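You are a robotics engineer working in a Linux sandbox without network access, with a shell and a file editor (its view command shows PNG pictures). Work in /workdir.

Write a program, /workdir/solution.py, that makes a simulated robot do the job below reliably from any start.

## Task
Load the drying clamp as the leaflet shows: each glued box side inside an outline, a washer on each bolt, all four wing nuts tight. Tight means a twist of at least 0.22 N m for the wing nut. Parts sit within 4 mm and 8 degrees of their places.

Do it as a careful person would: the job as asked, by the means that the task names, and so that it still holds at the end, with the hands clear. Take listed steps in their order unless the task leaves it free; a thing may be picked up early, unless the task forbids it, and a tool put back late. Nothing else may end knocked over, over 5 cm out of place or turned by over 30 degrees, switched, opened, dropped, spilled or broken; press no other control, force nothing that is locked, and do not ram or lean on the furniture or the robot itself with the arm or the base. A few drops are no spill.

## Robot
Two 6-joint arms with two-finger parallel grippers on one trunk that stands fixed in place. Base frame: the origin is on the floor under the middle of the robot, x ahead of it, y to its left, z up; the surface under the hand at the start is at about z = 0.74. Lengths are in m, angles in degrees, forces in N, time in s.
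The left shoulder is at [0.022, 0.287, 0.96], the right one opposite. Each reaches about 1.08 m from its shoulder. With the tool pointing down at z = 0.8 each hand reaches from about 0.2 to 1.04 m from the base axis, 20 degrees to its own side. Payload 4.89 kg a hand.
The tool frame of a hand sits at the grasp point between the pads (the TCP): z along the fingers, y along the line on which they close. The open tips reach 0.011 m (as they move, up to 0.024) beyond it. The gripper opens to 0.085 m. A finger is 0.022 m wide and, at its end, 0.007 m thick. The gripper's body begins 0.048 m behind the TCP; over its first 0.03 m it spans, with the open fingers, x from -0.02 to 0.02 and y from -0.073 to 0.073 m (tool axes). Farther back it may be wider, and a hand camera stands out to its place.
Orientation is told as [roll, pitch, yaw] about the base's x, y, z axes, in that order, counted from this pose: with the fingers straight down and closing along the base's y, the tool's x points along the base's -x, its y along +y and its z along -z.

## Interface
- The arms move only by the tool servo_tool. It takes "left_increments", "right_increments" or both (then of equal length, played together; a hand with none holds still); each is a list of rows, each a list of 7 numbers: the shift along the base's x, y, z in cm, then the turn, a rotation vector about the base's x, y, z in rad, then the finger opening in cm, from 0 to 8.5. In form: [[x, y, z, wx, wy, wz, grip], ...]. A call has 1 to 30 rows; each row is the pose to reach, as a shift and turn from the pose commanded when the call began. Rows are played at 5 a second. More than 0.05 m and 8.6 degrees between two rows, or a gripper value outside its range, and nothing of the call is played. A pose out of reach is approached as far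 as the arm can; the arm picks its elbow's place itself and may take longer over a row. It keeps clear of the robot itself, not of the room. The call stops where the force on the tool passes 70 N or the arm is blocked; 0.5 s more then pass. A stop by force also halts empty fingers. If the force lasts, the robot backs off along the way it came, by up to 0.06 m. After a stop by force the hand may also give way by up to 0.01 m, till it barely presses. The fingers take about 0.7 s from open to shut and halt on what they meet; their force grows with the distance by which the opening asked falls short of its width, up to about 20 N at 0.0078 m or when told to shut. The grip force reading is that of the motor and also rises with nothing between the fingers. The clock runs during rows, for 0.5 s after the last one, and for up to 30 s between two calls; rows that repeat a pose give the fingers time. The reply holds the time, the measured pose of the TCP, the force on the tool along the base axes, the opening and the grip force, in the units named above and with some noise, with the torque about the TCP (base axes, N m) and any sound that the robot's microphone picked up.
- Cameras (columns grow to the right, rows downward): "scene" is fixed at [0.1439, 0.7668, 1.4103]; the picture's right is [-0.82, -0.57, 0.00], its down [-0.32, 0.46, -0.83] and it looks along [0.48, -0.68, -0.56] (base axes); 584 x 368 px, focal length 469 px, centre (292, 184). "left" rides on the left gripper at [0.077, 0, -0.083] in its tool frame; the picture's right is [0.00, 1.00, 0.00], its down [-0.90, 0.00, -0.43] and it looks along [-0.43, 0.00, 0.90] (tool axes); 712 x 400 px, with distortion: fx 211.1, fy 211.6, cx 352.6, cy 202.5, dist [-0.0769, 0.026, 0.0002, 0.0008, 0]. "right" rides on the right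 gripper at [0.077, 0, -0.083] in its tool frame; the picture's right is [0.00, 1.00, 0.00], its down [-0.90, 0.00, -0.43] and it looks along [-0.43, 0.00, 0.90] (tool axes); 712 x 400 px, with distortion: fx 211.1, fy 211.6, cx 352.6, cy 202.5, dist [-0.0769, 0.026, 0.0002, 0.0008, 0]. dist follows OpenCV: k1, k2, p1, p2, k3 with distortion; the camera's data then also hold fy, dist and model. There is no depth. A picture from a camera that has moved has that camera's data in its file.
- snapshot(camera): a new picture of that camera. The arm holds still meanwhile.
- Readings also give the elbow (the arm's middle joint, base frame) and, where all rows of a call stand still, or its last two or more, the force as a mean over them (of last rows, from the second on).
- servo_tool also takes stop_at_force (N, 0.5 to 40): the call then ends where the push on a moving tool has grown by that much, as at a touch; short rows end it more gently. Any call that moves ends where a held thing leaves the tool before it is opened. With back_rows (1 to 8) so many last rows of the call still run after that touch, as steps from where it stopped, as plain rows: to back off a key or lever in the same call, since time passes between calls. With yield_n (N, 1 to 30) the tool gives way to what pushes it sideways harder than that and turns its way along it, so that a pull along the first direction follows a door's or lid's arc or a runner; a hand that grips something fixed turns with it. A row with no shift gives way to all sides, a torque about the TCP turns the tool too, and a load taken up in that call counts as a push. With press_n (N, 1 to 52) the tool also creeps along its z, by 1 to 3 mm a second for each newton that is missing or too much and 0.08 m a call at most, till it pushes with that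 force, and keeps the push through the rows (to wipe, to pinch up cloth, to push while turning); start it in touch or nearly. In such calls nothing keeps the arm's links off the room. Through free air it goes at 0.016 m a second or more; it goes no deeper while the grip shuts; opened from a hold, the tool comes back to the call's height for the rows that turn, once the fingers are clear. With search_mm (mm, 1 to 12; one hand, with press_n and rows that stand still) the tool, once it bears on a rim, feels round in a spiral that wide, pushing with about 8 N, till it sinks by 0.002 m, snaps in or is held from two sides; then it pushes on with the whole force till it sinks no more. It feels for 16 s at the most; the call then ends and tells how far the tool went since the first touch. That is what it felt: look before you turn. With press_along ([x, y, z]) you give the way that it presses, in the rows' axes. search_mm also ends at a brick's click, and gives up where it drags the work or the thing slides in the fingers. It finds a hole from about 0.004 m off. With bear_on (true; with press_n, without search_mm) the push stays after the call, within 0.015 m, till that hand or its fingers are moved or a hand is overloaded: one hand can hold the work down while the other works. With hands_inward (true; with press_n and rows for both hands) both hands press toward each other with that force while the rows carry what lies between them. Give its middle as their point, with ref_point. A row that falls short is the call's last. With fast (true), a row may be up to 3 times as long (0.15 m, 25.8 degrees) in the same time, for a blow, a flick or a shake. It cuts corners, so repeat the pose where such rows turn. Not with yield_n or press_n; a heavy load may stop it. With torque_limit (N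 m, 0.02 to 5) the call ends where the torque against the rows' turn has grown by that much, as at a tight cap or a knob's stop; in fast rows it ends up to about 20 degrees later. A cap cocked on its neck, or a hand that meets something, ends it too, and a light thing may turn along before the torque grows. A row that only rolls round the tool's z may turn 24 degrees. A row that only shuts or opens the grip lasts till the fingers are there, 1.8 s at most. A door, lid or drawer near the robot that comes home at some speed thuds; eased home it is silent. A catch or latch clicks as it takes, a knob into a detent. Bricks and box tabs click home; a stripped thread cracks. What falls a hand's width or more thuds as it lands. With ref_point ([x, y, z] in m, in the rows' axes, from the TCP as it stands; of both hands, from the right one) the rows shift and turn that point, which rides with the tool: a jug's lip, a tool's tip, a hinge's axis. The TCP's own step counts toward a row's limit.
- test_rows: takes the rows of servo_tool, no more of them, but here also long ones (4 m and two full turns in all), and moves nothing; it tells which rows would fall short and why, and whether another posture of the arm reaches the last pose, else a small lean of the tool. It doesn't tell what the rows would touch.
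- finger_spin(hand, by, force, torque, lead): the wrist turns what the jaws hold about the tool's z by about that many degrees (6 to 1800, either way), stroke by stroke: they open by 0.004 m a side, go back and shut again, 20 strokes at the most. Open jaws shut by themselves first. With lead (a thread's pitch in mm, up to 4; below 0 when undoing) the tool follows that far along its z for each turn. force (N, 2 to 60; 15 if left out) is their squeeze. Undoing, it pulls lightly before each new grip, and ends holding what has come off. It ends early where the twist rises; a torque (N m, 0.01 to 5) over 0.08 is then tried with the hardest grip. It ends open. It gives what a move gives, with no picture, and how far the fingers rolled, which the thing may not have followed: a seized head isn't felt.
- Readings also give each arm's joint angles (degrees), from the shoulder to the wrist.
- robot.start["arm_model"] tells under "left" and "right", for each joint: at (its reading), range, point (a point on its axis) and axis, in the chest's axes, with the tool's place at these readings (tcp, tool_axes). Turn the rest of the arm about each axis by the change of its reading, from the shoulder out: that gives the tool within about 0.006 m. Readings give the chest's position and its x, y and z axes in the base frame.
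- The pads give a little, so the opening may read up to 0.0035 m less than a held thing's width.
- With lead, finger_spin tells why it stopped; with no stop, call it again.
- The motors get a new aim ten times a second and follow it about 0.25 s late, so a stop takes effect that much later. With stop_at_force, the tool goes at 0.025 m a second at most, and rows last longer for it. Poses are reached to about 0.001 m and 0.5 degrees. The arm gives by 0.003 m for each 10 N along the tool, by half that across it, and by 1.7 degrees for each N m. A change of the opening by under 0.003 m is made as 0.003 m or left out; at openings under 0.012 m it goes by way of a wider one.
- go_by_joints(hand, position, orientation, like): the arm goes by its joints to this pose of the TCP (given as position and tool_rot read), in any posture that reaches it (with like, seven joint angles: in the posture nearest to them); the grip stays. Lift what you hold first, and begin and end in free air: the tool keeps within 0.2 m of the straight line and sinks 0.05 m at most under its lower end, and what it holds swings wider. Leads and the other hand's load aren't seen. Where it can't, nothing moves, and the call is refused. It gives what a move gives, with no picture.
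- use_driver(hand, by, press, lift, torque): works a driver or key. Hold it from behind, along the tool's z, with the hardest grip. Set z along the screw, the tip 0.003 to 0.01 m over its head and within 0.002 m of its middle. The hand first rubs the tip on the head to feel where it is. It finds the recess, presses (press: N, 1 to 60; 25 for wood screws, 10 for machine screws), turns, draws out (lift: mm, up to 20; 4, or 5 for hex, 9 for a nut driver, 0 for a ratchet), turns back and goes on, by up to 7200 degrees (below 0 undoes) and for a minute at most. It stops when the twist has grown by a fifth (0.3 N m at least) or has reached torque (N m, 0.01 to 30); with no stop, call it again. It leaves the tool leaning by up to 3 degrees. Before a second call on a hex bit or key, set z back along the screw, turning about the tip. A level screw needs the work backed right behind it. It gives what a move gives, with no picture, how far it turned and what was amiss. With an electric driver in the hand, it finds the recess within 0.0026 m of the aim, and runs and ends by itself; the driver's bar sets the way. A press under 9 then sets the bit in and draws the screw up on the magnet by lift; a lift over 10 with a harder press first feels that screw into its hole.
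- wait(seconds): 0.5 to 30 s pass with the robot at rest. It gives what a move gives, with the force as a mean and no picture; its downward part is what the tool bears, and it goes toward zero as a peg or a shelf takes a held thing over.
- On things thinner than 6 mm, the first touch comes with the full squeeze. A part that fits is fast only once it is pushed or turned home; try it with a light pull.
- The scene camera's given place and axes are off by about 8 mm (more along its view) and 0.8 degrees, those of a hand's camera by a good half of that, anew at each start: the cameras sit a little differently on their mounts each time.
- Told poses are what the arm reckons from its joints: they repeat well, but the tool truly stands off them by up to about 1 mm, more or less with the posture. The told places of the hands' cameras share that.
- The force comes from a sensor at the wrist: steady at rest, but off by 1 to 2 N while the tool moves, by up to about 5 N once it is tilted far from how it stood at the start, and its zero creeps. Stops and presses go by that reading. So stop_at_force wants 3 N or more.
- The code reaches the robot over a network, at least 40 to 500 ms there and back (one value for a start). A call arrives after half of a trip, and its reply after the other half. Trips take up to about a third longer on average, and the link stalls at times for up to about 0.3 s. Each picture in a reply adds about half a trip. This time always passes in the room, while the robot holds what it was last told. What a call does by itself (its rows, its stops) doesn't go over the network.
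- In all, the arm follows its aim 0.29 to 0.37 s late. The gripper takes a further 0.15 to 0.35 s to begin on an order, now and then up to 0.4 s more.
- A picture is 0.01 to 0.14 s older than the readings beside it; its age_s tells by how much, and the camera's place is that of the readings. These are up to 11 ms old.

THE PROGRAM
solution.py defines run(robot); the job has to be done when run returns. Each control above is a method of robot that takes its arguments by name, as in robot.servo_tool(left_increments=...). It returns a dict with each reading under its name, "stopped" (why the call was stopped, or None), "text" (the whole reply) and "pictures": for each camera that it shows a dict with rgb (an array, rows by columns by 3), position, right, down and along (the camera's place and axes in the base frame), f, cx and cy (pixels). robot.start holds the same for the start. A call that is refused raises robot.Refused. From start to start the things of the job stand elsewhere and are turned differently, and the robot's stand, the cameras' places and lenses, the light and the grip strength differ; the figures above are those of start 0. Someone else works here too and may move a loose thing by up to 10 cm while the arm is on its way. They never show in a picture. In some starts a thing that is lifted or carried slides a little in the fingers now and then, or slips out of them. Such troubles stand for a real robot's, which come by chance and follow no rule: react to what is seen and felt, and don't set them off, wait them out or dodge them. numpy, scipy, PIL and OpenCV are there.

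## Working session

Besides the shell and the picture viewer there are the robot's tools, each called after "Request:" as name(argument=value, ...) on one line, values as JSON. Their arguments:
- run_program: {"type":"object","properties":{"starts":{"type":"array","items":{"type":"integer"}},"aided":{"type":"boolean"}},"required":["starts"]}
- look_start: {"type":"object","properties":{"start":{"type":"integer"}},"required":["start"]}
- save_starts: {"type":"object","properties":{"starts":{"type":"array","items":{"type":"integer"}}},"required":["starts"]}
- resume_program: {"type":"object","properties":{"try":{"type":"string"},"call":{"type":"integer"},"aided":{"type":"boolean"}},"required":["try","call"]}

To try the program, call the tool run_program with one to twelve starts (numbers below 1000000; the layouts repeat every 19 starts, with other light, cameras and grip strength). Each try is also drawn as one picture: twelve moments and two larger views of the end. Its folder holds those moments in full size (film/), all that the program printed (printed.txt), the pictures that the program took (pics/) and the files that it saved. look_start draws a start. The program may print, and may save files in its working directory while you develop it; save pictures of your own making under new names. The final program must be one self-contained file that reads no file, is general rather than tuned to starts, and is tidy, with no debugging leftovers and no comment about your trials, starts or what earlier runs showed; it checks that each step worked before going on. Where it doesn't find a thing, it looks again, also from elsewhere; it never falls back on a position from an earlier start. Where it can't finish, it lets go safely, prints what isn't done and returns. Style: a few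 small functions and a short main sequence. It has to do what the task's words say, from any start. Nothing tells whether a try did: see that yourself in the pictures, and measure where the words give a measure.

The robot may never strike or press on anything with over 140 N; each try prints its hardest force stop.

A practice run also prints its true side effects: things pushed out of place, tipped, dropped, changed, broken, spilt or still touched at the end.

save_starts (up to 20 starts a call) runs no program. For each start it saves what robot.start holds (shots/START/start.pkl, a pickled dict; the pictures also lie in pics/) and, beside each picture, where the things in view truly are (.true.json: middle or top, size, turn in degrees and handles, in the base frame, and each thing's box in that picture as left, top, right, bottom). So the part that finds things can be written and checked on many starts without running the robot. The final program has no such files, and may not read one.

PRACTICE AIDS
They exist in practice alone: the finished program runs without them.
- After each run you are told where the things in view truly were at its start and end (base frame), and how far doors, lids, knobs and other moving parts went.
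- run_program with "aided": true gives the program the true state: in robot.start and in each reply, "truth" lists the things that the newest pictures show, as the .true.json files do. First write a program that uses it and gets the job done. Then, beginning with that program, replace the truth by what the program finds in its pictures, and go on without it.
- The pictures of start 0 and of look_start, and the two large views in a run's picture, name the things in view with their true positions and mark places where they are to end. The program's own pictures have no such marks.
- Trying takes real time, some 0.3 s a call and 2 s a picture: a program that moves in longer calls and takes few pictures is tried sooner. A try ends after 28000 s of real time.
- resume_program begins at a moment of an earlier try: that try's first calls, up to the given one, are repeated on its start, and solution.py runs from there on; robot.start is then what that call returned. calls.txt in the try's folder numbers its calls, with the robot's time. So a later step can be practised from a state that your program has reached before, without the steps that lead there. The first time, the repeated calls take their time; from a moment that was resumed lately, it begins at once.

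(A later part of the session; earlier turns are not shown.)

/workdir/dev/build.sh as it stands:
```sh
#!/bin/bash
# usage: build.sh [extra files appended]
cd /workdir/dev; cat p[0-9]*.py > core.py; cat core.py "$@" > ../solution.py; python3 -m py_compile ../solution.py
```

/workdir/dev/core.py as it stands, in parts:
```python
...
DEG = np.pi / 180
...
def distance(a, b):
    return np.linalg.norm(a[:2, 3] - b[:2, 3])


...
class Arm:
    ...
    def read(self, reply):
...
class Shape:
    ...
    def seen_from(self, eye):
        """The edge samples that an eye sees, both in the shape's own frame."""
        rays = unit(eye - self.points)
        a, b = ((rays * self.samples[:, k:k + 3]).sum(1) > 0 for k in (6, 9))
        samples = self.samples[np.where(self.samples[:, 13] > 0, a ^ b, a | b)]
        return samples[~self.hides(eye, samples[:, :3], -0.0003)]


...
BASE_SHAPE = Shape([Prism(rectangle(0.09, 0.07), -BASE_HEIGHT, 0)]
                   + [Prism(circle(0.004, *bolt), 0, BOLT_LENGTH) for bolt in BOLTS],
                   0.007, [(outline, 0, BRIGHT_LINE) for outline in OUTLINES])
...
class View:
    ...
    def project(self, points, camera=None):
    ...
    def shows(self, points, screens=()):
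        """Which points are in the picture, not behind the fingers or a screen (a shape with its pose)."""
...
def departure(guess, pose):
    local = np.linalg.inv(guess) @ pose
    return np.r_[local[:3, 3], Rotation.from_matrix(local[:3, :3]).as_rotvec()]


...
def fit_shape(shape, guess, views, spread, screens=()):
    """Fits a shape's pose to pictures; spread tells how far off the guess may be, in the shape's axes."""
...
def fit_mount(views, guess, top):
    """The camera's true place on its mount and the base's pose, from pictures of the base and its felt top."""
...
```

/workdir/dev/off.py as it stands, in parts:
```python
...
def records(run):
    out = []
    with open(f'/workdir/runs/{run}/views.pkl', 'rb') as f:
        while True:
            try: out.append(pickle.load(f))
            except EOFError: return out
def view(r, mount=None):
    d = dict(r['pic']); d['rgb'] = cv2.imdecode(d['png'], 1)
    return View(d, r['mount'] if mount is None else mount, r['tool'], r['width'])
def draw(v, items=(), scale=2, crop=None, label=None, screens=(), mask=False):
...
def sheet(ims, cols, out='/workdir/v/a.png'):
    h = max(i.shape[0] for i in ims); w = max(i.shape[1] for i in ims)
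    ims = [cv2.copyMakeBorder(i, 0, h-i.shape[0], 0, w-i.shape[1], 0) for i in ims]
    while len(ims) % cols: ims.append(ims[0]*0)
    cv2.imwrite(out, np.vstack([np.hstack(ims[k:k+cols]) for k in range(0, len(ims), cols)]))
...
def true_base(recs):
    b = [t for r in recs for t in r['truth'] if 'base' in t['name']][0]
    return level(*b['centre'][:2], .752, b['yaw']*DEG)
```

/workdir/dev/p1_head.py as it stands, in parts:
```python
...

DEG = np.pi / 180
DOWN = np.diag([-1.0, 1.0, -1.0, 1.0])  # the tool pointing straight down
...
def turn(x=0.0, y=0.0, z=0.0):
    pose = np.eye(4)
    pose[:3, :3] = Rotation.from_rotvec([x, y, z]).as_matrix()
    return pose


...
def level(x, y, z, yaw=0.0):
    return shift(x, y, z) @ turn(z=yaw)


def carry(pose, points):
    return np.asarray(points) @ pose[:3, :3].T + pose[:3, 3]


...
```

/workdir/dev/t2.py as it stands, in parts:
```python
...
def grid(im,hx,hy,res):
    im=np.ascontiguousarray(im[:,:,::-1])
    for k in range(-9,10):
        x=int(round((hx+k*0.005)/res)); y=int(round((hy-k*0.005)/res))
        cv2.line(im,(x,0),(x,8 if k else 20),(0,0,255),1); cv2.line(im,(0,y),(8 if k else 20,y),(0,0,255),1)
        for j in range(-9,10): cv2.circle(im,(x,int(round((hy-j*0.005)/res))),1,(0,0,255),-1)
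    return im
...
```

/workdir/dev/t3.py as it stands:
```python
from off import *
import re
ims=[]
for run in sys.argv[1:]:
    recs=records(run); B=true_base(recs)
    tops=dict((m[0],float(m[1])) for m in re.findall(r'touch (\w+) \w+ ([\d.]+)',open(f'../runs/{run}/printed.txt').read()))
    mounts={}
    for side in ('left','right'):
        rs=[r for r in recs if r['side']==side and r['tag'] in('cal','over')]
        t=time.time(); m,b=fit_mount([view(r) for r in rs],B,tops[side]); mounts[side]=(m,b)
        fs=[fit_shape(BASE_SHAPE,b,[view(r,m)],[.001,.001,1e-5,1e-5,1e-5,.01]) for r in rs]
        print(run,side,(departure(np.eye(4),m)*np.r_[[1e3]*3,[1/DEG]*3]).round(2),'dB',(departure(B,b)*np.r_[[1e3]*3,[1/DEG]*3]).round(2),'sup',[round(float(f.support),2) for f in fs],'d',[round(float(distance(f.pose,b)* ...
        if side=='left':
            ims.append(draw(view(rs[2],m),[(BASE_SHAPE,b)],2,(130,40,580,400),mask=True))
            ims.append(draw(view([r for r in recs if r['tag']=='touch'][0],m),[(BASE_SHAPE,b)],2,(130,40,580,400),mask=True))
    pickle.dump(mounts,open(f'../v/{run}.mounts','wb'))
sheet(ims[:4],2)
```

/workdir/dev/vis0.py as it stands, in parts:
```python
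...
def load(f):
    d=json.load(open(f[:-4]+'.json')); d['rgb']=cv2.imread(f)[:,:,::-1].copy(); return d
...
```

```bash
cd /workdir/dev; python3 t3.py $(cd ../runs; ls -d 010_* 011_*) | cut -c1-200
cat > t5.py <<'E'
from off import *
def allruns(): return sorted(p.split('/')[-1][:-7] for p in glob.glob('/workdir/v/*.mounts'))
def ortho(v,z,x0,x1,y0,y1,res=.001):
    X,Y=np.meshgrid(np.arange(x1,x0,-res),np.arange(y1,y0,-res),indexing='ij'); P=np.stack([X,Y,X*0+z],-1)
    uv=v.project(P).astype(np.float32); ok=v.shows(P.reshape(-1,3)).reshape(X.shape)
    return cv2.remap(v.rgb,uv[...,0],uv[...,1],cv2.INTER_LINEAR)*ok[...,None]
if __name__=='__main__':
    ims=[]
    for run in allruns():
        recs=records(run); M=pickle.load(open(f'../v/{run}.mounts','rb')); b=M['left'][1]
        r=[r for r in recs if r['side']=='left' and r['tag']=='survey'][0]
        im=draw(view(r,M['left'][0]),scale=1,crop=(130,60,530,340),label=run); ims.append(im)
    sheet(ims,4)
E
python3 t5.py
```

```text
010_start20 left [-4.93 -0.86 -2.26 -0.51 -0.64  2.2 ] dB [-0.89  1.11  0.87 -0.02  0.02 -2.45] sup [0.66, 0.55, 0.54, 0.61, 0.58] d [0.1, 0.12, 0.06, 0.07, 0.05]
010_start20 right [-2.95 -0.07 -5.47 -0.29 -0.45  2.04] dB [ 0.71 -0.21  0.87  0.    0.   -2.72] sup [0.68, 0.65, 0.65, 0.61, 0.63] d [0.15, 0.01, 0.05, 0.15, 0.09]
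010_start21 left [-3.14  7.38  0.32 -0.17  0.22 -0.34] dB [ 1.14 -0.22  1.07  0.01  0.   -0.54] sup [0.56, 0.54, 0.55, 0.6, 0.63] d [0.31, 0.12, 0.1, 0.22, 0.24]
010_start21 right [ 2.55 -0.53 11.41 -0.29  0.39 -0.59] dB [-0.79  0.07  0.87 -0.01 -0.02 -0.13] sup [0.57, 0.63, 0.59, 0.56, 0.58] d [0.5, 0.09, 0.07, 0.15, 0.17]
010_start22 left [-1.39  2.3   4.62  0.35 -0.41 -0.84] dB [-0.69 -1.73  0.27  0.   -0.01  0.09] sup [0.59, 0.57, 0.56, 0.61, 0.6] d [0.15, 0.07, 0.08, 0.16, 0.14]
010_start22 right [ 1.88  7.39 -1.24 -0.47  0.28  0.05] dB [ 0.06 -0.06  0.97  0.01 -0.01  0.03] sup [0.5, 0.59, 0.58, 0.54, 0.57] d [0.02, 0.19, 0.19, 0.1, 0.07]
010_start23 left [ 2.78 -0.4   1.27  0.26 -1.04  2.36] dB [ 0.7   0.21  0.87  0.    0.01 -2.83] sup [0.68, 0.57, 0.58, 0.62, 0.63] d [0.07, 0.12, 0.14, 0.05, 0.1]
010_start23 right [2.93 4.97 5.17 0.39 0.35 0.77] dB [-0.79  0.5   0.87  0.01 -0.01 -0.8 ] sup [0.62, 0.61, 0.59, 0.56, 0.56] d [0.04, 0.05, 0.02, 0.01, 0.04]
010_start24 left [ 1.33 -4.07  3.4  -0.22  0.4  -0.44] dB [ 0.58  1.34  0.07  0.03 -0.01 -0.24] sup [0.56, 0.53, 0.5, 0.56, 0.58] d [0.13, 0.13, 0.14, 0.07, 0.07]
010_start24 right [ 1.3  -3.32  1.5  -0.62 -0.08  0.68] dB [-0.08 -0.31  0.77 -0.   -0.01 -0.03] sup [0.65, 0.64, 0.59, 0.57, 0.6] d [0.05, 0.17, 0.09, 0.16, 0.31]
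010_start25 left [ 0.3  -2.45  2.01 -0.47  0.14 -0.28] dB [-1.94 -1.   -0.23 -0.01  0.02  0.38] sup [0.63, 0.57, 0.6, 0.63, 0.62] d [0.27, 0.12, 0.1, 0.04, 0.06]
010_start25 right [ 1.73 -7.78 -3.94  0.07  0.27 -0.03] dB [-0.66  0.98  0.97  0.01 -0.01  0.08] sup [0.57, 0.61, 0.57, 0.58, 0.58] d [0.19, 0.05, 0.2, 0.33, 0.35]
010_start26 left [ 3.13 -0.16  8.2   0.01  0.29 -0.13] dB [-0.81  0.05  1.17 -0.01 -0.02 -0.34] sup [0.71, 0.62, 0.63, 0.65, 0.62] d [0.15, 0.08, 0.05, 0.03, 0.08]
010_start26 right [ 6.11 -1.35 -4.4  -0.22  0.12  0.18] dB [ 0.45  1.01  0.67 -0.   -0.02 -0.12] sup [0.64, 0.61, 0.6, 0.58, 0.6] d [0.13, 0.17, 0.08, 0.12, 0.16]
010_start27 left [ 2.05 -1.5   3.7  -0.04  0.4  -0.69] dB [-0.01 -1.08  0.97  0.    0.01  0.75] sup [0.53, 0.56, 0.51, 0.55, 0.58] d [0.06, 0.09, 0.09, 0.08, 0.11]
010_start27 right [ 0.89  3.08  0.39  0.28 -0.41  0.3 ] dB [-0.94  0.59  0.87  0.    0.02  0.39] sup [0.62, 0.68, 0.66, 0.59, 0.57] d [0.06, 0.14, 0.11, 0.05, 0.09]
010_start28 left [ 2.05 -1.05 -4.48 -0.21  0.64 -0.73] dB [-0.64  0.39  0.37 -0.01  0.01  0.62] sup [0.58, 0.57, 0.57, 0.61, 0.58] d [0.08, 0.17, 0.17, 0.03, 0.19]
010_start28 right [-2.43  4.81 -0.36  0.22 -0.21  0.09] dB [-0.48 -0.93  0.47 -0.01  0.05  0.48] sup [0.59, 0.61, 0.62, 0.58, 0.59] d [0.08, 0.13, 0.13, 0.02, 0.13]
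011_start29 left [ 1.57  2.58  3.68 -0.19 -0.12  0.96] dB [-0.81  0.44  0.47 -0.    0.01 -0.75] sup [0.64, 0.53, 0.51, 0.59, 0.58] d [0.13, 0.11, 0.09, 0.05, 0.13]
011_start29 right [ 1.17 -3.31  4.82  0.07 -0.06 -0.24] dB [ 1.51  0.98  0.77 -0.02 -0.02 -0.33] sup [0.66, 0.66, 0.62, 0.6, 0.59] d [0.06, 0.07, 0.05, 0.11, 0.15]
011_start30 left [-2.67  0.23  3.07  0.05  0.43 -1.26] dB [ 0.35 -1.23  0.27 -0.01  0.02  1.27] sup [0.64, 0.53, 0.54, 0.59, 0.55] d [0.21, 0.09, 0.11, 0.19, 0.1]
011_start30 right [-4.37  0.72 12.14 -0.49  0.58 -0.26] dB [-0.21  0.64  0.17  0.   -0.01  0.47] sup [0.67, 0.65, 0.64, 0.64, 0.65] d [0.01, 0.05, 0.08, 0.09, 0.01]
011_start31 left [ 2.98  0.2  -4.42 -0.16  0.21  0.02] dB [-1.33  0.21  0.57  0.01  0.01  0.01] sup [0.5, 0.53, 0.52, 0.56, 0.57] d [0.47, 0.07, 0.05, 0.2, 0.24]
011_start31 right [-1.33 -3.44  5.86  0.12  0.14  0.56] dB [-0.26 -0.27  0.87  0.    0.    0.16] sup [0.65, 0.66, 0.63, 0.6, 0.63] d [0.1, 0.04, 0.03, 0.04, 0.05]
011_start32 left [-0.22  3.53  1.81 -0.27 -0.01  0.16] dB [-0.11  1.28  0.17 -0.    0.01 -0.19] sup [0.68, 0.56, 0.59, 0.6, 0.58] d [0.02, 0.15, 0.02, 0.08, 0.17]
011_start32 right [-0.52  0.99 -2.75  0.53 -0.22 -0.15] dB [ 0.67 -1.09  0.77 -0.    0.02 -0.21] sup [0.71, 0.62, 0.63, 0.63, 0.65] d [0.12, 0.04, 0.15, 0.1, 0.08]
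011_start33 left [-2.93 -0.58  3.74 -0.03 -0.05 -0.59] dB [ 0.43  1.36  1.07 -0.01 -0.01  0.42] sup [0.56, 0.51, 0.52, 0.6, 0.59] d [0.14, 0.08, 0.21, 0.2, 0.13]
011_start33 right [ 3.27 -3.29 -0.55 -0.36  0.11 -0.66] dB [-0.07 -0.3   0.77 -0.01 -0.01  0.72] sup [0.55, 0.59, 0.57, 0.52, 0.57] d [0.19, 0.09, 0.02, 0.12, 0.14]
011_start34 left [-5.07  4.8   1.27 -0.01  0.54 -0.04] dB [ 0.72  1.09  0.67  0.02 -0.    0.29] sup [0.56, 0.53, 0.51, 0.57, 0.56] d [0.32, 0.02, 0.1, 0.02, 0.04]
011_start34 right [ 1.91 -3.21  3.71  0.16  0.27  0.23] dB [-0.8   0.16  0.87  0.02  0.   -0.04] sup [0.61, 0.59, 0.59, 0.61, 0.6] d [0.09, 0.15, 0.11, 0.06, 0.17]
011_start35 left [ 1.83  0.26  9.87 -0.1  -0.68  0.23] dB [-0.35  1.09  0.57  0.   -0.01 -0.08] sup [0.6, 0.55, 0.52, 0.58, 0.56] d [0.16, 0.11, 0.07, 0.02, 0.04]
011_start35 right [ 1.51 -0.53  1.48 -0.09  0.09 -0.09] dB [0.93 0.13 0.17 0.   0.01 0.27] sup [0.66, 0.65, 0.64, 0.61, 0.66] d [0.12, 0.1, 0.07, 0.21, 0.04]
011_start36 left [ 0.02  4.66  2.8   0.07  0.14 -0.27] dB [-0.74 -0.65  0.77  0.02  0.02  0.21] sup [0.65, 0.54, 0.56, 0.59, 0.58] d [0.2, 0.05, 0.1, 0.07, 0.1]
011_start36 right [ 5.27 -2.81 11.64 -0.14  0.09  0.15] dB [-0.44  0.92  0.77  0.01  0.01  0.14] sup [0.64, 0.62, 0.63, 0.62, 0.64] d [0.04, 0.07, 0.04, 0.02, 0.04]
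```

View /workdir/v/a.png

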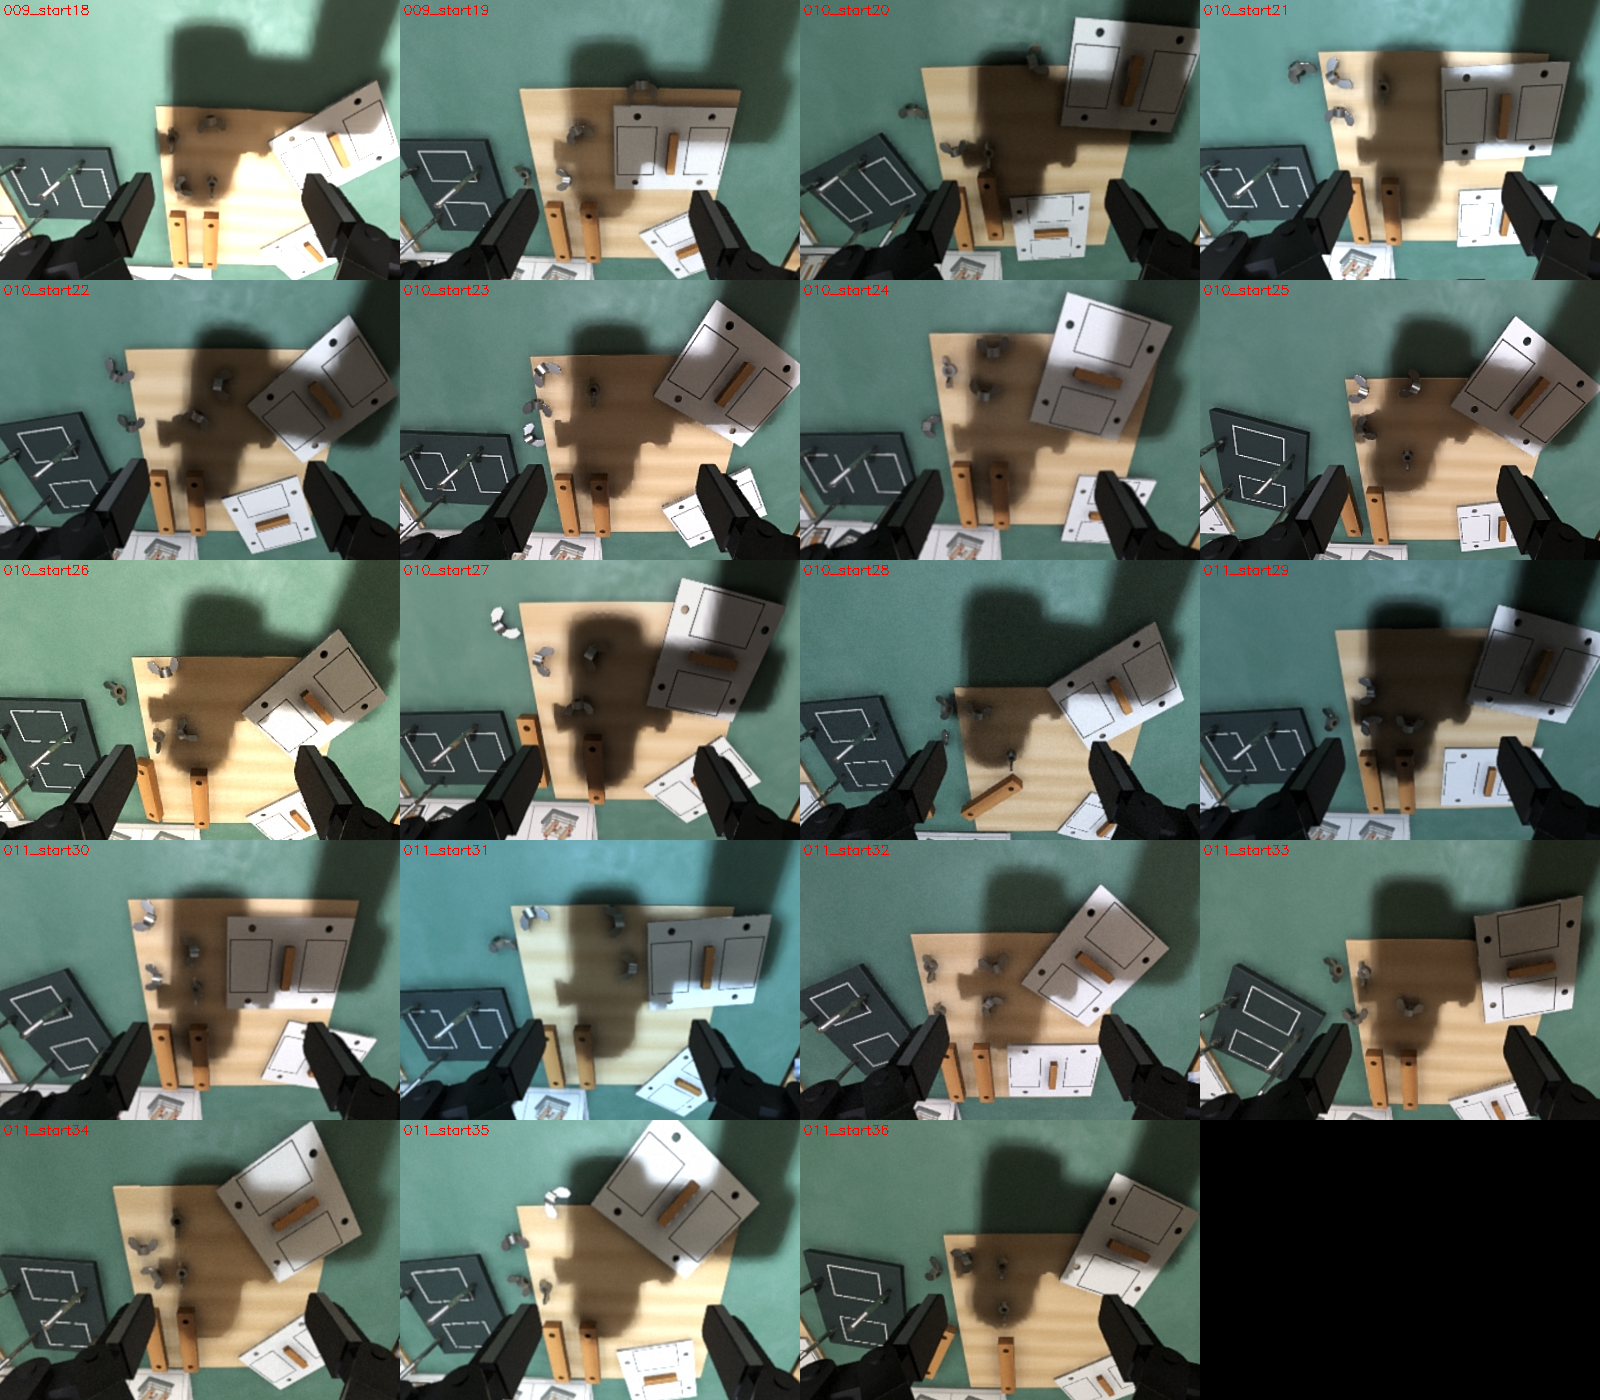

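```bash
cd /workdir/dev; cat > t3.py <<'E'
from off import *
import re
for run in sys.argv[1:]:
    recs=records(run); B=true_base(recs)
    tops=dict((m[0],float(m[1])) for m in re.findall(r'touch (\w+) \w+ ([\d.]+)',open(f'../runs/{run}/printed.txt').read()))
    mounts={}
    for side in ('left','right'):
        rs=[r for r in recs if r['side']==side and r['tag'] in('cal','over')]
        m,b=fit_mount([view(r) for r in rs],B,tops[side])
        rs+=[r for r in recs if r['side']==side and r['tag']=='survey'][:2]
        m0=np.eye(4); m0[:3,3]=m[:3,3]*[0,0,1]
        m,b=fit_mount([view(r,m0) for r in rs],B,tops[side])
        m,b=fit_mount([view(r,m) for r in rs],b,tops[side]); mounts[side]=(m,b)
        fs=[fit_shape(BASE_SHAPE,b,[view(r,m)],[.001,.001,1e-5,1e-5,1e-5,.01]) for r in rs]
        print(run,side,(departure(np.eye(4),m)*np.r_[[1e3]*3,[1/DEG]*3]).round(2),'dB',(departure(B,b)*np.r_[[1e3]*3,[1/DEG]*3]).round(2)[[0,1,5]],'sup',np.round([f.support for f in fs],2),'d',np.round([distance(f.pose,b)*1e3 for f in fs],1))
    pickle.dump(mounts,open(f'../v/{run}.mounts','wb'))
E
python3 t3.py $(cd ../runs; ls -d 009_* 010_* 011_*) | cut -c5-200
cat > t6.py <<'E'
from t5 import *
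ims=[]
for run in allruns()[int(sys.argv[1]):int(sys.argv[2])]:
    recs=records(run); M=pickle.load(open(f'../v/{run}.mounts','rb')); b=M['left'][1]
    for r in [r for r in recs if r['side']=='left' and r['tag']=='close'][:2]:
        im=ortho(view(r,M['left'][0]),.752,b[0,3]-.22,b[0,3]+.02,b[1,3]+.07,b[1,3]+.31,.0006)
        im=(255*(im/255)**.7).astype(np.uint8)[:,:,::-1].copy(); cv2.putText(im,run[4:],(3,14),0,.45,(0,0,255)); ims.append(im)
sheet(ims,4)
E
python3 t6.py 0 8
```

```text
start18 left [-3.18  4.42  0.26 -0.21  0.08 -0.19] dB [-1.47 -0.6  -0.4 ] sup [0.57 0.56 0.53 0.61 0.61 0.64 0.63] d [0.6 0.2 0.2 0.1 0.3 0.3 0.1]
start18 right [-0.93 -0.8  -1.35 -0.1  -0.23 -0.23] dB [ 0.95  1.39 -0.53] sup [0.69 0.69 0.68 0.63 0.67 0.68 0.65] d [0.6 0.1 0.1 0.1 0.1 0.1 0.5]
start19 left [ 6.07 -4.32  3.2  -0.33 -0.22 -0.48] dB [ 0.64 -1.79  0.34] sup [0.64 0.58 0.56 0.57 0.62 0.63 0.61] d [0.2 0.1 0.1 0.2 0.1 0.6 0.5]
start19 right [ 1.34  0.65  1.8  -0.06 -0.07 -0.54] dB [-0.02  0.57  0.3 ] sup [0.65 0.62 0.6  0.61 0.66 0.64 0.6 ] d [0.3 0.1 0.  0.1 0.1 0.6 0.7]
start20 left [-5.89 -0.68 -2.25 -0.52  0.16  0.34] dB [-0.89  1.1  -0.42] sup [0.65 0.55 0.54 0.61 0.58 0.67 0.53] d [0.4 0.1 0.  0.1 0.1 0.4 0.3]
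start20 right [-3.74 -0.17 -5.24 -0.33  0.37 -0.14] dB [ 0.74 -0.2  -0.4 ] sup [0.68 0.65 0.64 0.61 0.62 0.63 0.66] d [0.7 0.  0.1 0.1 0.1 1.1 0.5]
start21 left [-3.11  7.44  0.38 -0.15  0.22 -0.35] dB [ 1.16 -0.22 -0.55] sup [0.57 0.54 0.55 0.6  0.63 0.63 0.6 ] d [0.4 0.1 0.1 0.3 0.2 0.2 0.1]
start21 right [ 3.01 -0.52 11.65 -0.26  0.17 -0.32] dB [-0.77  0.07 -0.46] sup [0.57 0.63 0.59 0.56 0.58 0.62 0.58] d [0.8 0.1 0.1 0.1 0.2 0.5 0.4]
start22 left [-1.16  2.22  4.54  0.32 -0.52 -0.67] dB [-0.68 -1.69 -0.11] sup [0.59 0.57 0.56 0.61 0.59 0.61 0.59] d [0.3 0.1 0.1 0.1 0.2 0.3 0.3]
start22 right [ 1.79  7.16 -1.22 -0.52  0.28  0.15] dB [ 0.07 -0.08 -0.07] sup [0.5  0.59 0.58 0.55 0.57 0.61 0.57] d [0.1 0.2 0.2 0.1 0.1 0.4 0.2]
start23 left [ 1.04 -0.26  1.37  0.33  0.1   0.16] dB [ 0.73  0.14 -0.37] sup [0.68 0.57 0.58 0.63 0.63 0.66 0.64] d [0.1 0.1 0.2 0.1 0.2 0.1 0.2]
start23 right [2.88 4.98 5.28 0.4  0.51 0.32] dB [-0.79  0.49 -0.34] sup [0.62 0.61 0.59 0.56 0.56 0.62 0.58] d [0.2 0.  0.  0.  0.  0.4 0.2]
start24 left [ 1.5  -3.98  3.39 -0.19  0.33 -0.32] dB [ 0.6   1.35 -0.39] sup [0.57 0.53 0.5  0.56 0.58 0.57 0.55] d [0.2 0.1 0.1 0.1 0.1 0.5 0.1]
start24 right [ 1.69 -3.53  1.68 -0.66 -0.26  0.92] dB [-0.08 -0.3  -0.32] sup [0.65 0.63 0.59 0.57 0.61 0.64 0.61] d [0.2 0.2 0.1 0.2 0.3 0.2 0.8]
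start25 left [ 0.27 -2.73  2.   -0.55  0.11 -0.1 ] dB [-1.94 -1.01  0.21] sup [0.63 0.57 0.6  0.62 0.61 0.66 0.64] d [0.3 0.1 0.1 0.  0.1 0.5 0.2]
start25 right [ 1.94 -7.72 -3.84  0.1   0.22 -0.05] dB [-0.67  0.99  0.1 ] sup [0.57 0.61 0.57 0.58 0.58 0.61 0.61] d [0.  0.1 0.2 0.3 0.3 0.2 0.3]
start26 left [ 3.07 -0.17  8.24  0.02  0.34 -0.18] dB [-0.81  0.07 -0.28] sup [0.71 0.62 0.63 0.65 0.62 0.66 0.68] d [0.1 0.1 0.  0.1 0.1 0.1 0.4]
start26 right [ 6.63 -1.47 -4.31 -0.25 -0.05  0.28] dB [ 0.47  0.99 -0.29] sup [0.63 0.61 0.6  0.59 0.6  0.64 0.61] d [0.2 0.2 0.1 0.1 0.2 0.2 0.2]
start27 left [ 2.01 -1.27  3.65  0.02  0.32 -0.33] dB [ 0.03 -1.08  0.38] sup [0.53 0.56 0.51 0.55 0.59 0.65 0.62] d [0.6 0.1 0.2 0.1 0.1 0.1 0.2]
start27 right [ 1.7   2.97  0.55  0.28 -0.62  0.22] dB [-0.94  0.57  0.39] sup [0.62 0.66 0.65 0.59 0.57 0.67 0.6 ] d [0.5 0.1 0.1 0.  0.2 0.3 0.3]
start28 left [ 2.18 -1.23 -4.44 -0.26  0.45 -0.15] dB [-0.65  0.36  0.01] sup [0.58 0.57 0.57 0.6  0.58 0.61 0.62] d [0.1 0.2 0.1 0.1 0.2 0.4 0.6]
start28 right [-2.18  4.63 -0.28  0.18 -0.42  0.54] dB [-0.5  -0.93 -0.02] sup [0.59 0.6  0.61 0.58 0.58 0.6  0.58] d [0.3 0.2 0.1 0.  0.1 0.4 0.4]
start29 left [ 1.35  2.97  3.8  -0.07  0.08  0.54] dB [-0.8   0.4  -0.28] sup [0.65 0.52 0.51 0.59 0.58 0.61 0.58] d [0.3 0.1 0.1 0.  0.1 0.4 0.1]
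start29 right [ 1.49 -3.34  5.04  0.08 -0.15 -0.27] dB [ 1.51  0.99 -0.35] sup [0.66 0.65 0.62 0.6  0.6  0.66 0.61] d [0.3 0.1 0.1 0.1 0.1 0.4 0.6]
start30 left [-1.98  0.3   3.03  0.07 -0.1  -0.11] dB [ 0.36 -1.21  0.  ] sup [0.64 0.54 0.54 0.59 0.54 0.6  0.55] d [0.3 0.1 0.1 0.2 0.1 0.8 0.1]
start30 right [-3.62  0.61 12.47 -0.47  0.2   0.23] dB [-0.22  0.67 -0.14] sup [0.66 0.64 0.63 0.65 0.65 0.66 0.63] d [0.4 0.1 0.1 0.1 0.  0.6 0.6]
start31 left [ 3.11  0.7  -4.37 -0.03  0.19 -0.04] dB [-1.31  0.18  0.06] sup [0.51 0.53 0.53 0.56 0.58 0.63 0.58] d [0.8 0.1 0.1 0.2 0.3 1.  0.1]
start31 right [-0.74 -3.42  6.08  0.15 -0.02  0.5 ] dB [-0.26 -0.27  0.15] sup [0.64 0.66 0.62 0.6  0.63 0.7  0.62] d [0.5 0.  0.  0.1 0.  0.8 0.4]
start32 left [ 0.08  3.53  1.69 -0.28 -0.1   0.17] dB [-0.1   1.29 -0.24] sup [0.67 0.56 0.58 0.6  0.58 0.64 0.57] d [0.  0.1 0.  0.1 0.2 0.6 0.2]
start32 right [-0.01  1.1  -2.48  0.58 -0.36 -0.17] dB [ 0.65 -1.09 -0.25] sup [0.71 0.62 0.63 0.62 0.65 0.63 0.65] d [0.3 0.1 0.1 0.1 0.1 0.7 0.4]
start33 left [-2.8  -0.56  3.71 -0.02 -0.09 -0.58] dB [0.44 1.35 0.39] sup [0.56 0.51 0.52 0.6  0.58 0.61 0.61] d [0.1 0.1 0.2 0.2 0.1 0.1 0.1]
start33 right [ 3.34 -3.34 -0.49 -0.37  0.   -0.36] dB [-0.08 -0.32  0.41] sup [0.55 0.59 0.58 0.52 0.57 0.61 0.58] d [0.3 0.1 0.  0.1 0.1 0.4 0.7]
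start34 left [-4.84  5.1   1.31  0.08  0.38  0.28] dB [ 0.71  1.14 -0.05] sup [0.56 0.53 0.52 0.57 0.56 0.6  0.55] d [0.5 0.  0.1 0.  0.1 0.6 0.2]
start34 right [ 2.29 -3.38  3.83  0.14  0.18  0.15] dB [-0.81  0.15  0.01] sup [0.6  0.59 0.59 0.6  0.6  0.68 0.62] d [0.3 0.1 0.1 0.1 0.1 0.2 0.6]
start35 left [ 2.1   0.32  9.73 -0.11 -0.63 -0.2 ] dB [-0.37  1.08  0.33] sup [0.6  0.54 0.52 0.57 0.56 0.6  0.57] d [0.3 0.1 0.1 0.1 0.  0.8 0.4]
start35 right [ 1.88 -0.5   1.73 -0.06  0.02 -0.23] dB [0.93 0.14 0.37] sup [0.66 0.64 0.64 0.61 0.66 0.68 0.65] d [0.4 0.1 0.1 0.2 0.1 0.8 0.5]
start36 left [ 0.1   4.48  2.79  0.02  0.05 -0.03] dB [-0.72 -0.65 -0.05] sup [0.65 0.54 0.56 0.59 0.58 0.65 0.62] d [0.2 0.1 0.1 0.1 0.1 0.5 0.2]
start36 right [ 5.37 -2.89 11.68 -0.17  0.01  0.31] dB [-0.43  0.91 -0.05] sup [0.64 0.62 0.63 0.62 0.64 0.61 0.59] d [0.1 0.  0.1 0.  0.  0.3 0.1]
```

View /workdir/v/a.png

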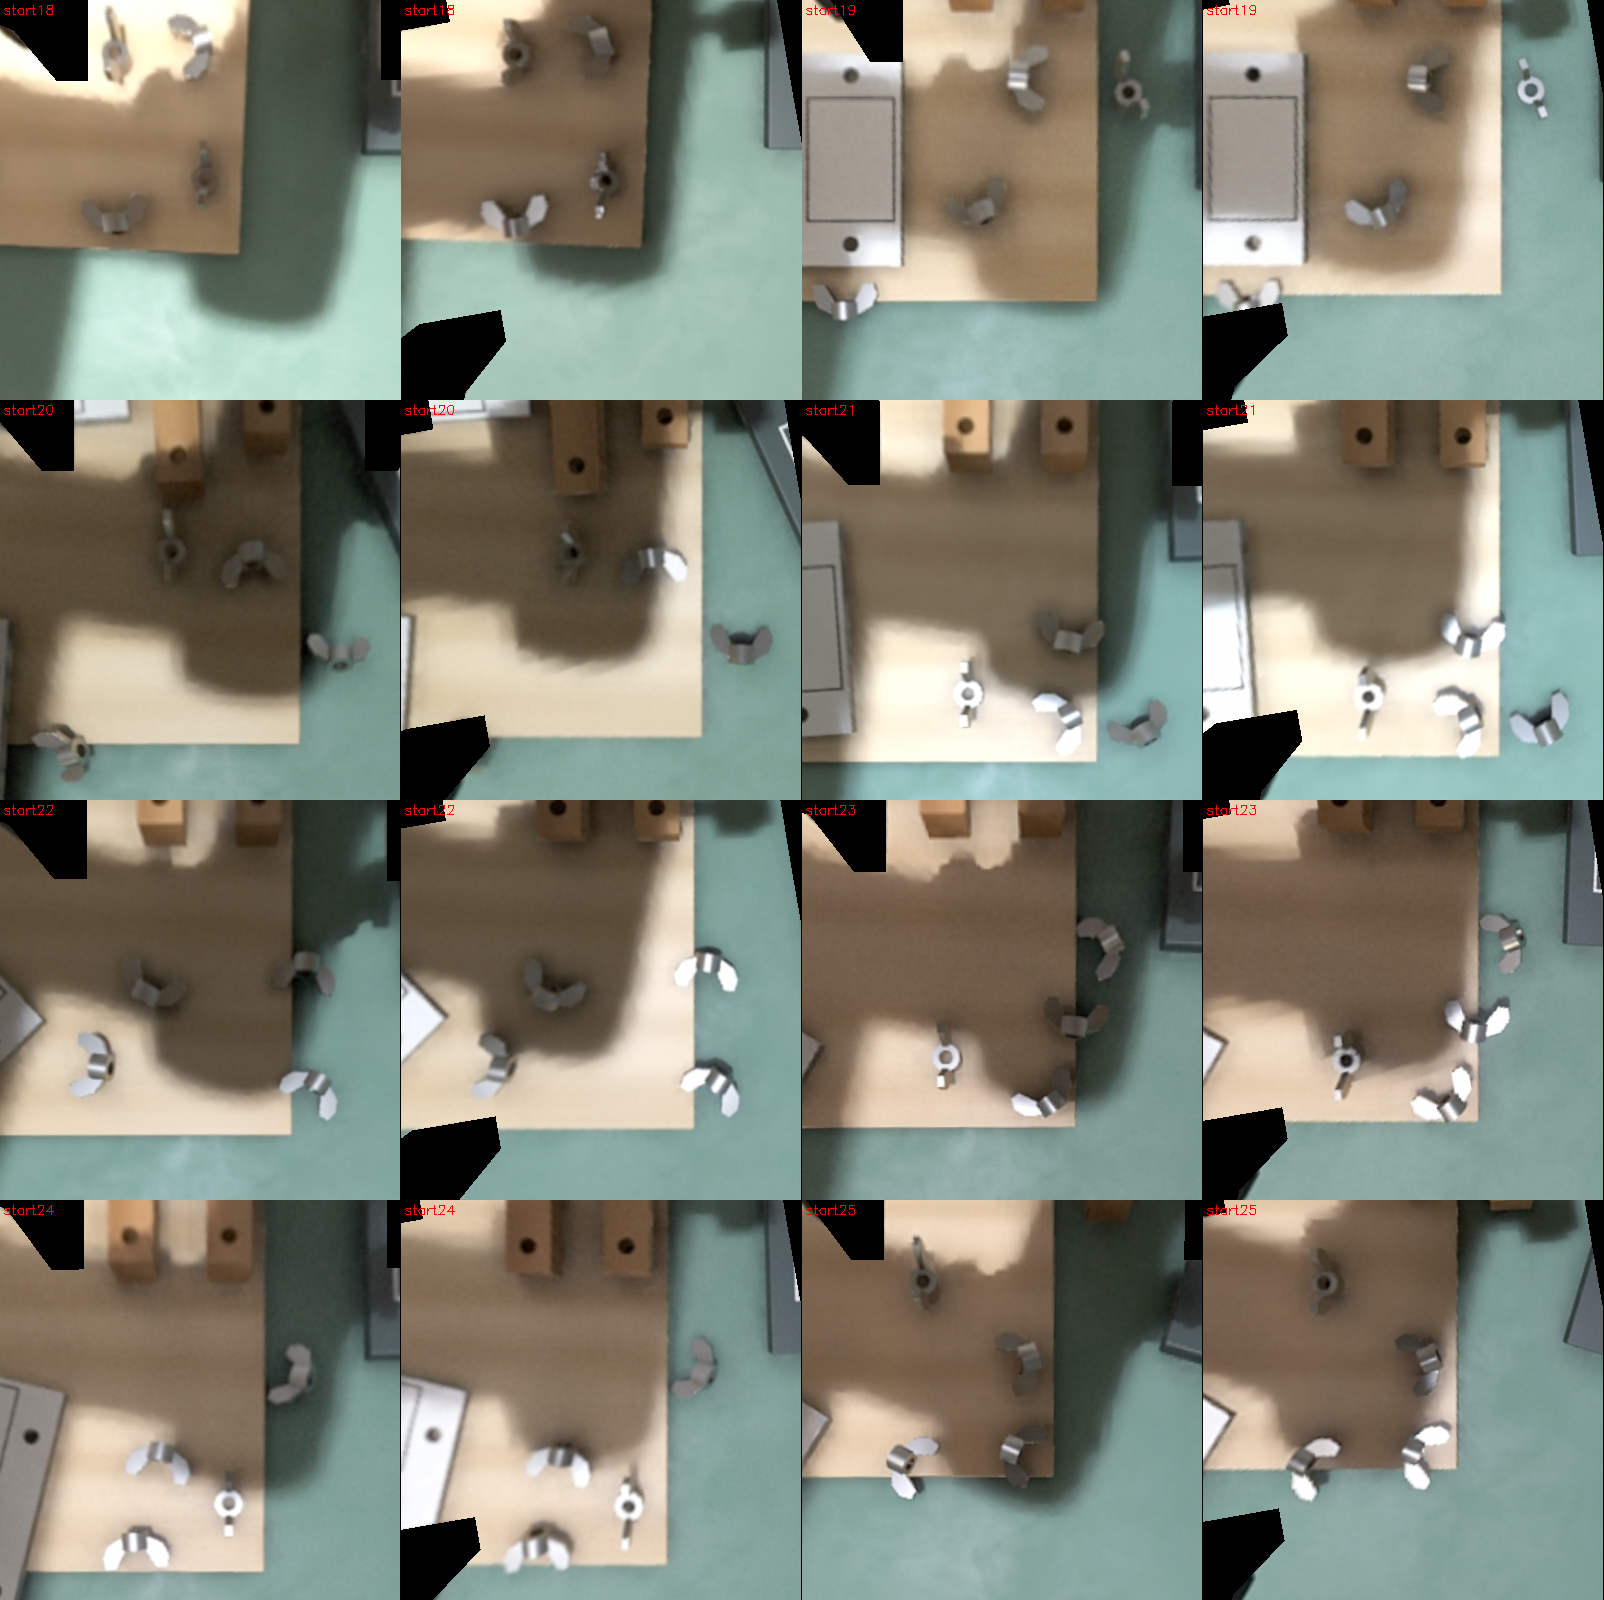

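```bash
cd /workdir/dev
cat > p6_find.py <<'E'
# ---------------------------------------------------------------- finding parts

class Plan:
    """Pictures laid out on level planes, as maps of how strong the edges of each of eight directions are."""

    def __init__(self, views, corner, far_corner, cell):
        self.views, self.cell, self.layers = views, cell, {}
        self.grid = np.stack(np.meshgrid(*(np.arange(a, b, cell) for a, b in zip(corner, far_corner)), [TABLE + 0.015],
                                         indexing="ij"), -1)[:, :, 0]
        self.weights = []
        for view in views:
            shown = view.shows(self.grid.reshape(-1, 3)).reshape(self.grid.shape[:2])
            rays = view.camera[:3, 3] - self.grid
            sharpness = rays[..., 2] / (rays ** 2).sum(-1)
            self.weights.append(np.float32(cv2.erode(np.uint8(shown), np.ones((7, 7))) * sharpness ** 2))

    def layer(self, z):
        z = round(z / 0.003)
        if z not in self.layers:
            total = 0
            for view, weight in zip(self.views, self.weights):
                pixels = np.float32(view.project(np.dstack([self.grid[..., :2], np.full(weight.shape, 0.003 * z)])))
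                total = total + weight * edge_maps(cv2.remap(view.tones, pixels, None, cv2.INTER_LINEAR))
            self.layers[z] = np.pad(total / (sum(self.weights) + 1), ((0, 0), (80, 80), (80, 80)))
        return self.layers[z]

    def match(self, shape, rest, yaws, count):
        """The places where the shape's upper edges fit best, resting so and turned by one of the yaws."""
        samples = shape.seen_from(carry(np.linalg.inv(rest), rest[:3, 3] + [0, 0, 0.5]))
        rows, columns = self.grid.shape[:2]
        scores = np.zeros((len(yaws), rows, columns), np.float32)
        for score, yaw in zip(scores, yaws):
            pose = turn(z=yaw) @ rest
            for point, way in zip(carry(pose, samples[:, :3]), samples[:, 3:6] @ pose[:3, :3].T):
                i, j = (point[:2] / self.cell).round().astype(int) + 80
                direction = round(np.arctan2(way[1], way[0]) / np.pi * 8) % 8
                score += self.layer(point[2])[direction, i:i + rows, j:j + columns]
        best = scores.max(0) / len(samples)
        i, j = np.nonzero(best == cv2.dilate(best, np.ones((15, 15))))
        peaks = sorted(zip(best[i, j], i, j), reverse=True)[:count]
        return [(score, level(*self.grid[i, j, :2], 0, yaws[scores[:, i, j].argmax()]) @ rest) for score, i, j in peaks]


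def edge_maps(tones):
    """For eight directions, how clearly a sharp edge runs that way at or beside each pixel."""
    fine, coarse = (cv2.GaussianBlur(tones, None, blur) for blur in (0.7, 2.5))
    dx, dy = (cv2.Sobel(fine - coarse, -1, *order) / 8 for order in ((0, 1), (1, 0)))
    xx, xy, yy = (cv2.GaussianBlur((a * b).sum(2), None, 0.7) for a, b in ((dx, dx), (dx, dy), (dy, dy)))
    floor = xx + yy + (1.5 + 0.02 * coarse[..., 0]) ** 2
    maps = []
    for angle in np.arange(8) * np.pi / 4:
        agreement = np.maximum((yy - xx) * np.float32(np.cos(angle)) - xy * np.float32(2 * np.sin(angle)), 0) / floor
        maps.append(agreement ** 2)
    maps = np.array(maps)
    return maps - 0.5 * np.roll(maps, 4, 0)
E
sed -i 's/^DEG = np.pi \/ 180/DEG = np.pi \/ 180\nTABLE = 0.740/' p1_head.py; ./build.sh
cat > t7.py <<'E'
from t5 import *
def load(run,side,tags):
    recs=records(run); M=pickle.load(open(f'../v/{run}.mounts','rb'))
    return [view(r,M[side][0]) for r in recs if r['side']==side and r['tag'] in tags], M[side][1], recs
if __name__=='__main__':
    ims=[]
    for run in sys.argv[1:]:
      for side in ('left','right'):
        vs,b,recs=load(run,side,('over','survey'))
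        s=1 if side=='left' else -1
        t=time.time()
        P=Plan(vs,(b[0,3]-.33,b[1,3]+min(-.05*s,.55*s)),(b[0,3]+.3,b[1,3]+max(-.05*s,.55*s)),.0012)
        t1=time.time(); L=P.layer(.756)[:,80:-80,80:-80]; print(t1-t,time.time()-t1)
        ims.append(np.uint8(np.clip(np.dstack([L[0],np.maximum(L[2],L[6]),L[4]]),0,1)*255)[::-1,::-1])
    sheet(ims,2)
E
python3 t7.py 010_start20 009_start18
```

```text
1.0309422016143799 0.14462494850158691
0.9578464031219482 0.1492292881011963
1.06695556640625 0.1605517864227295
1.0304784774780273 0.14760422706604004
```

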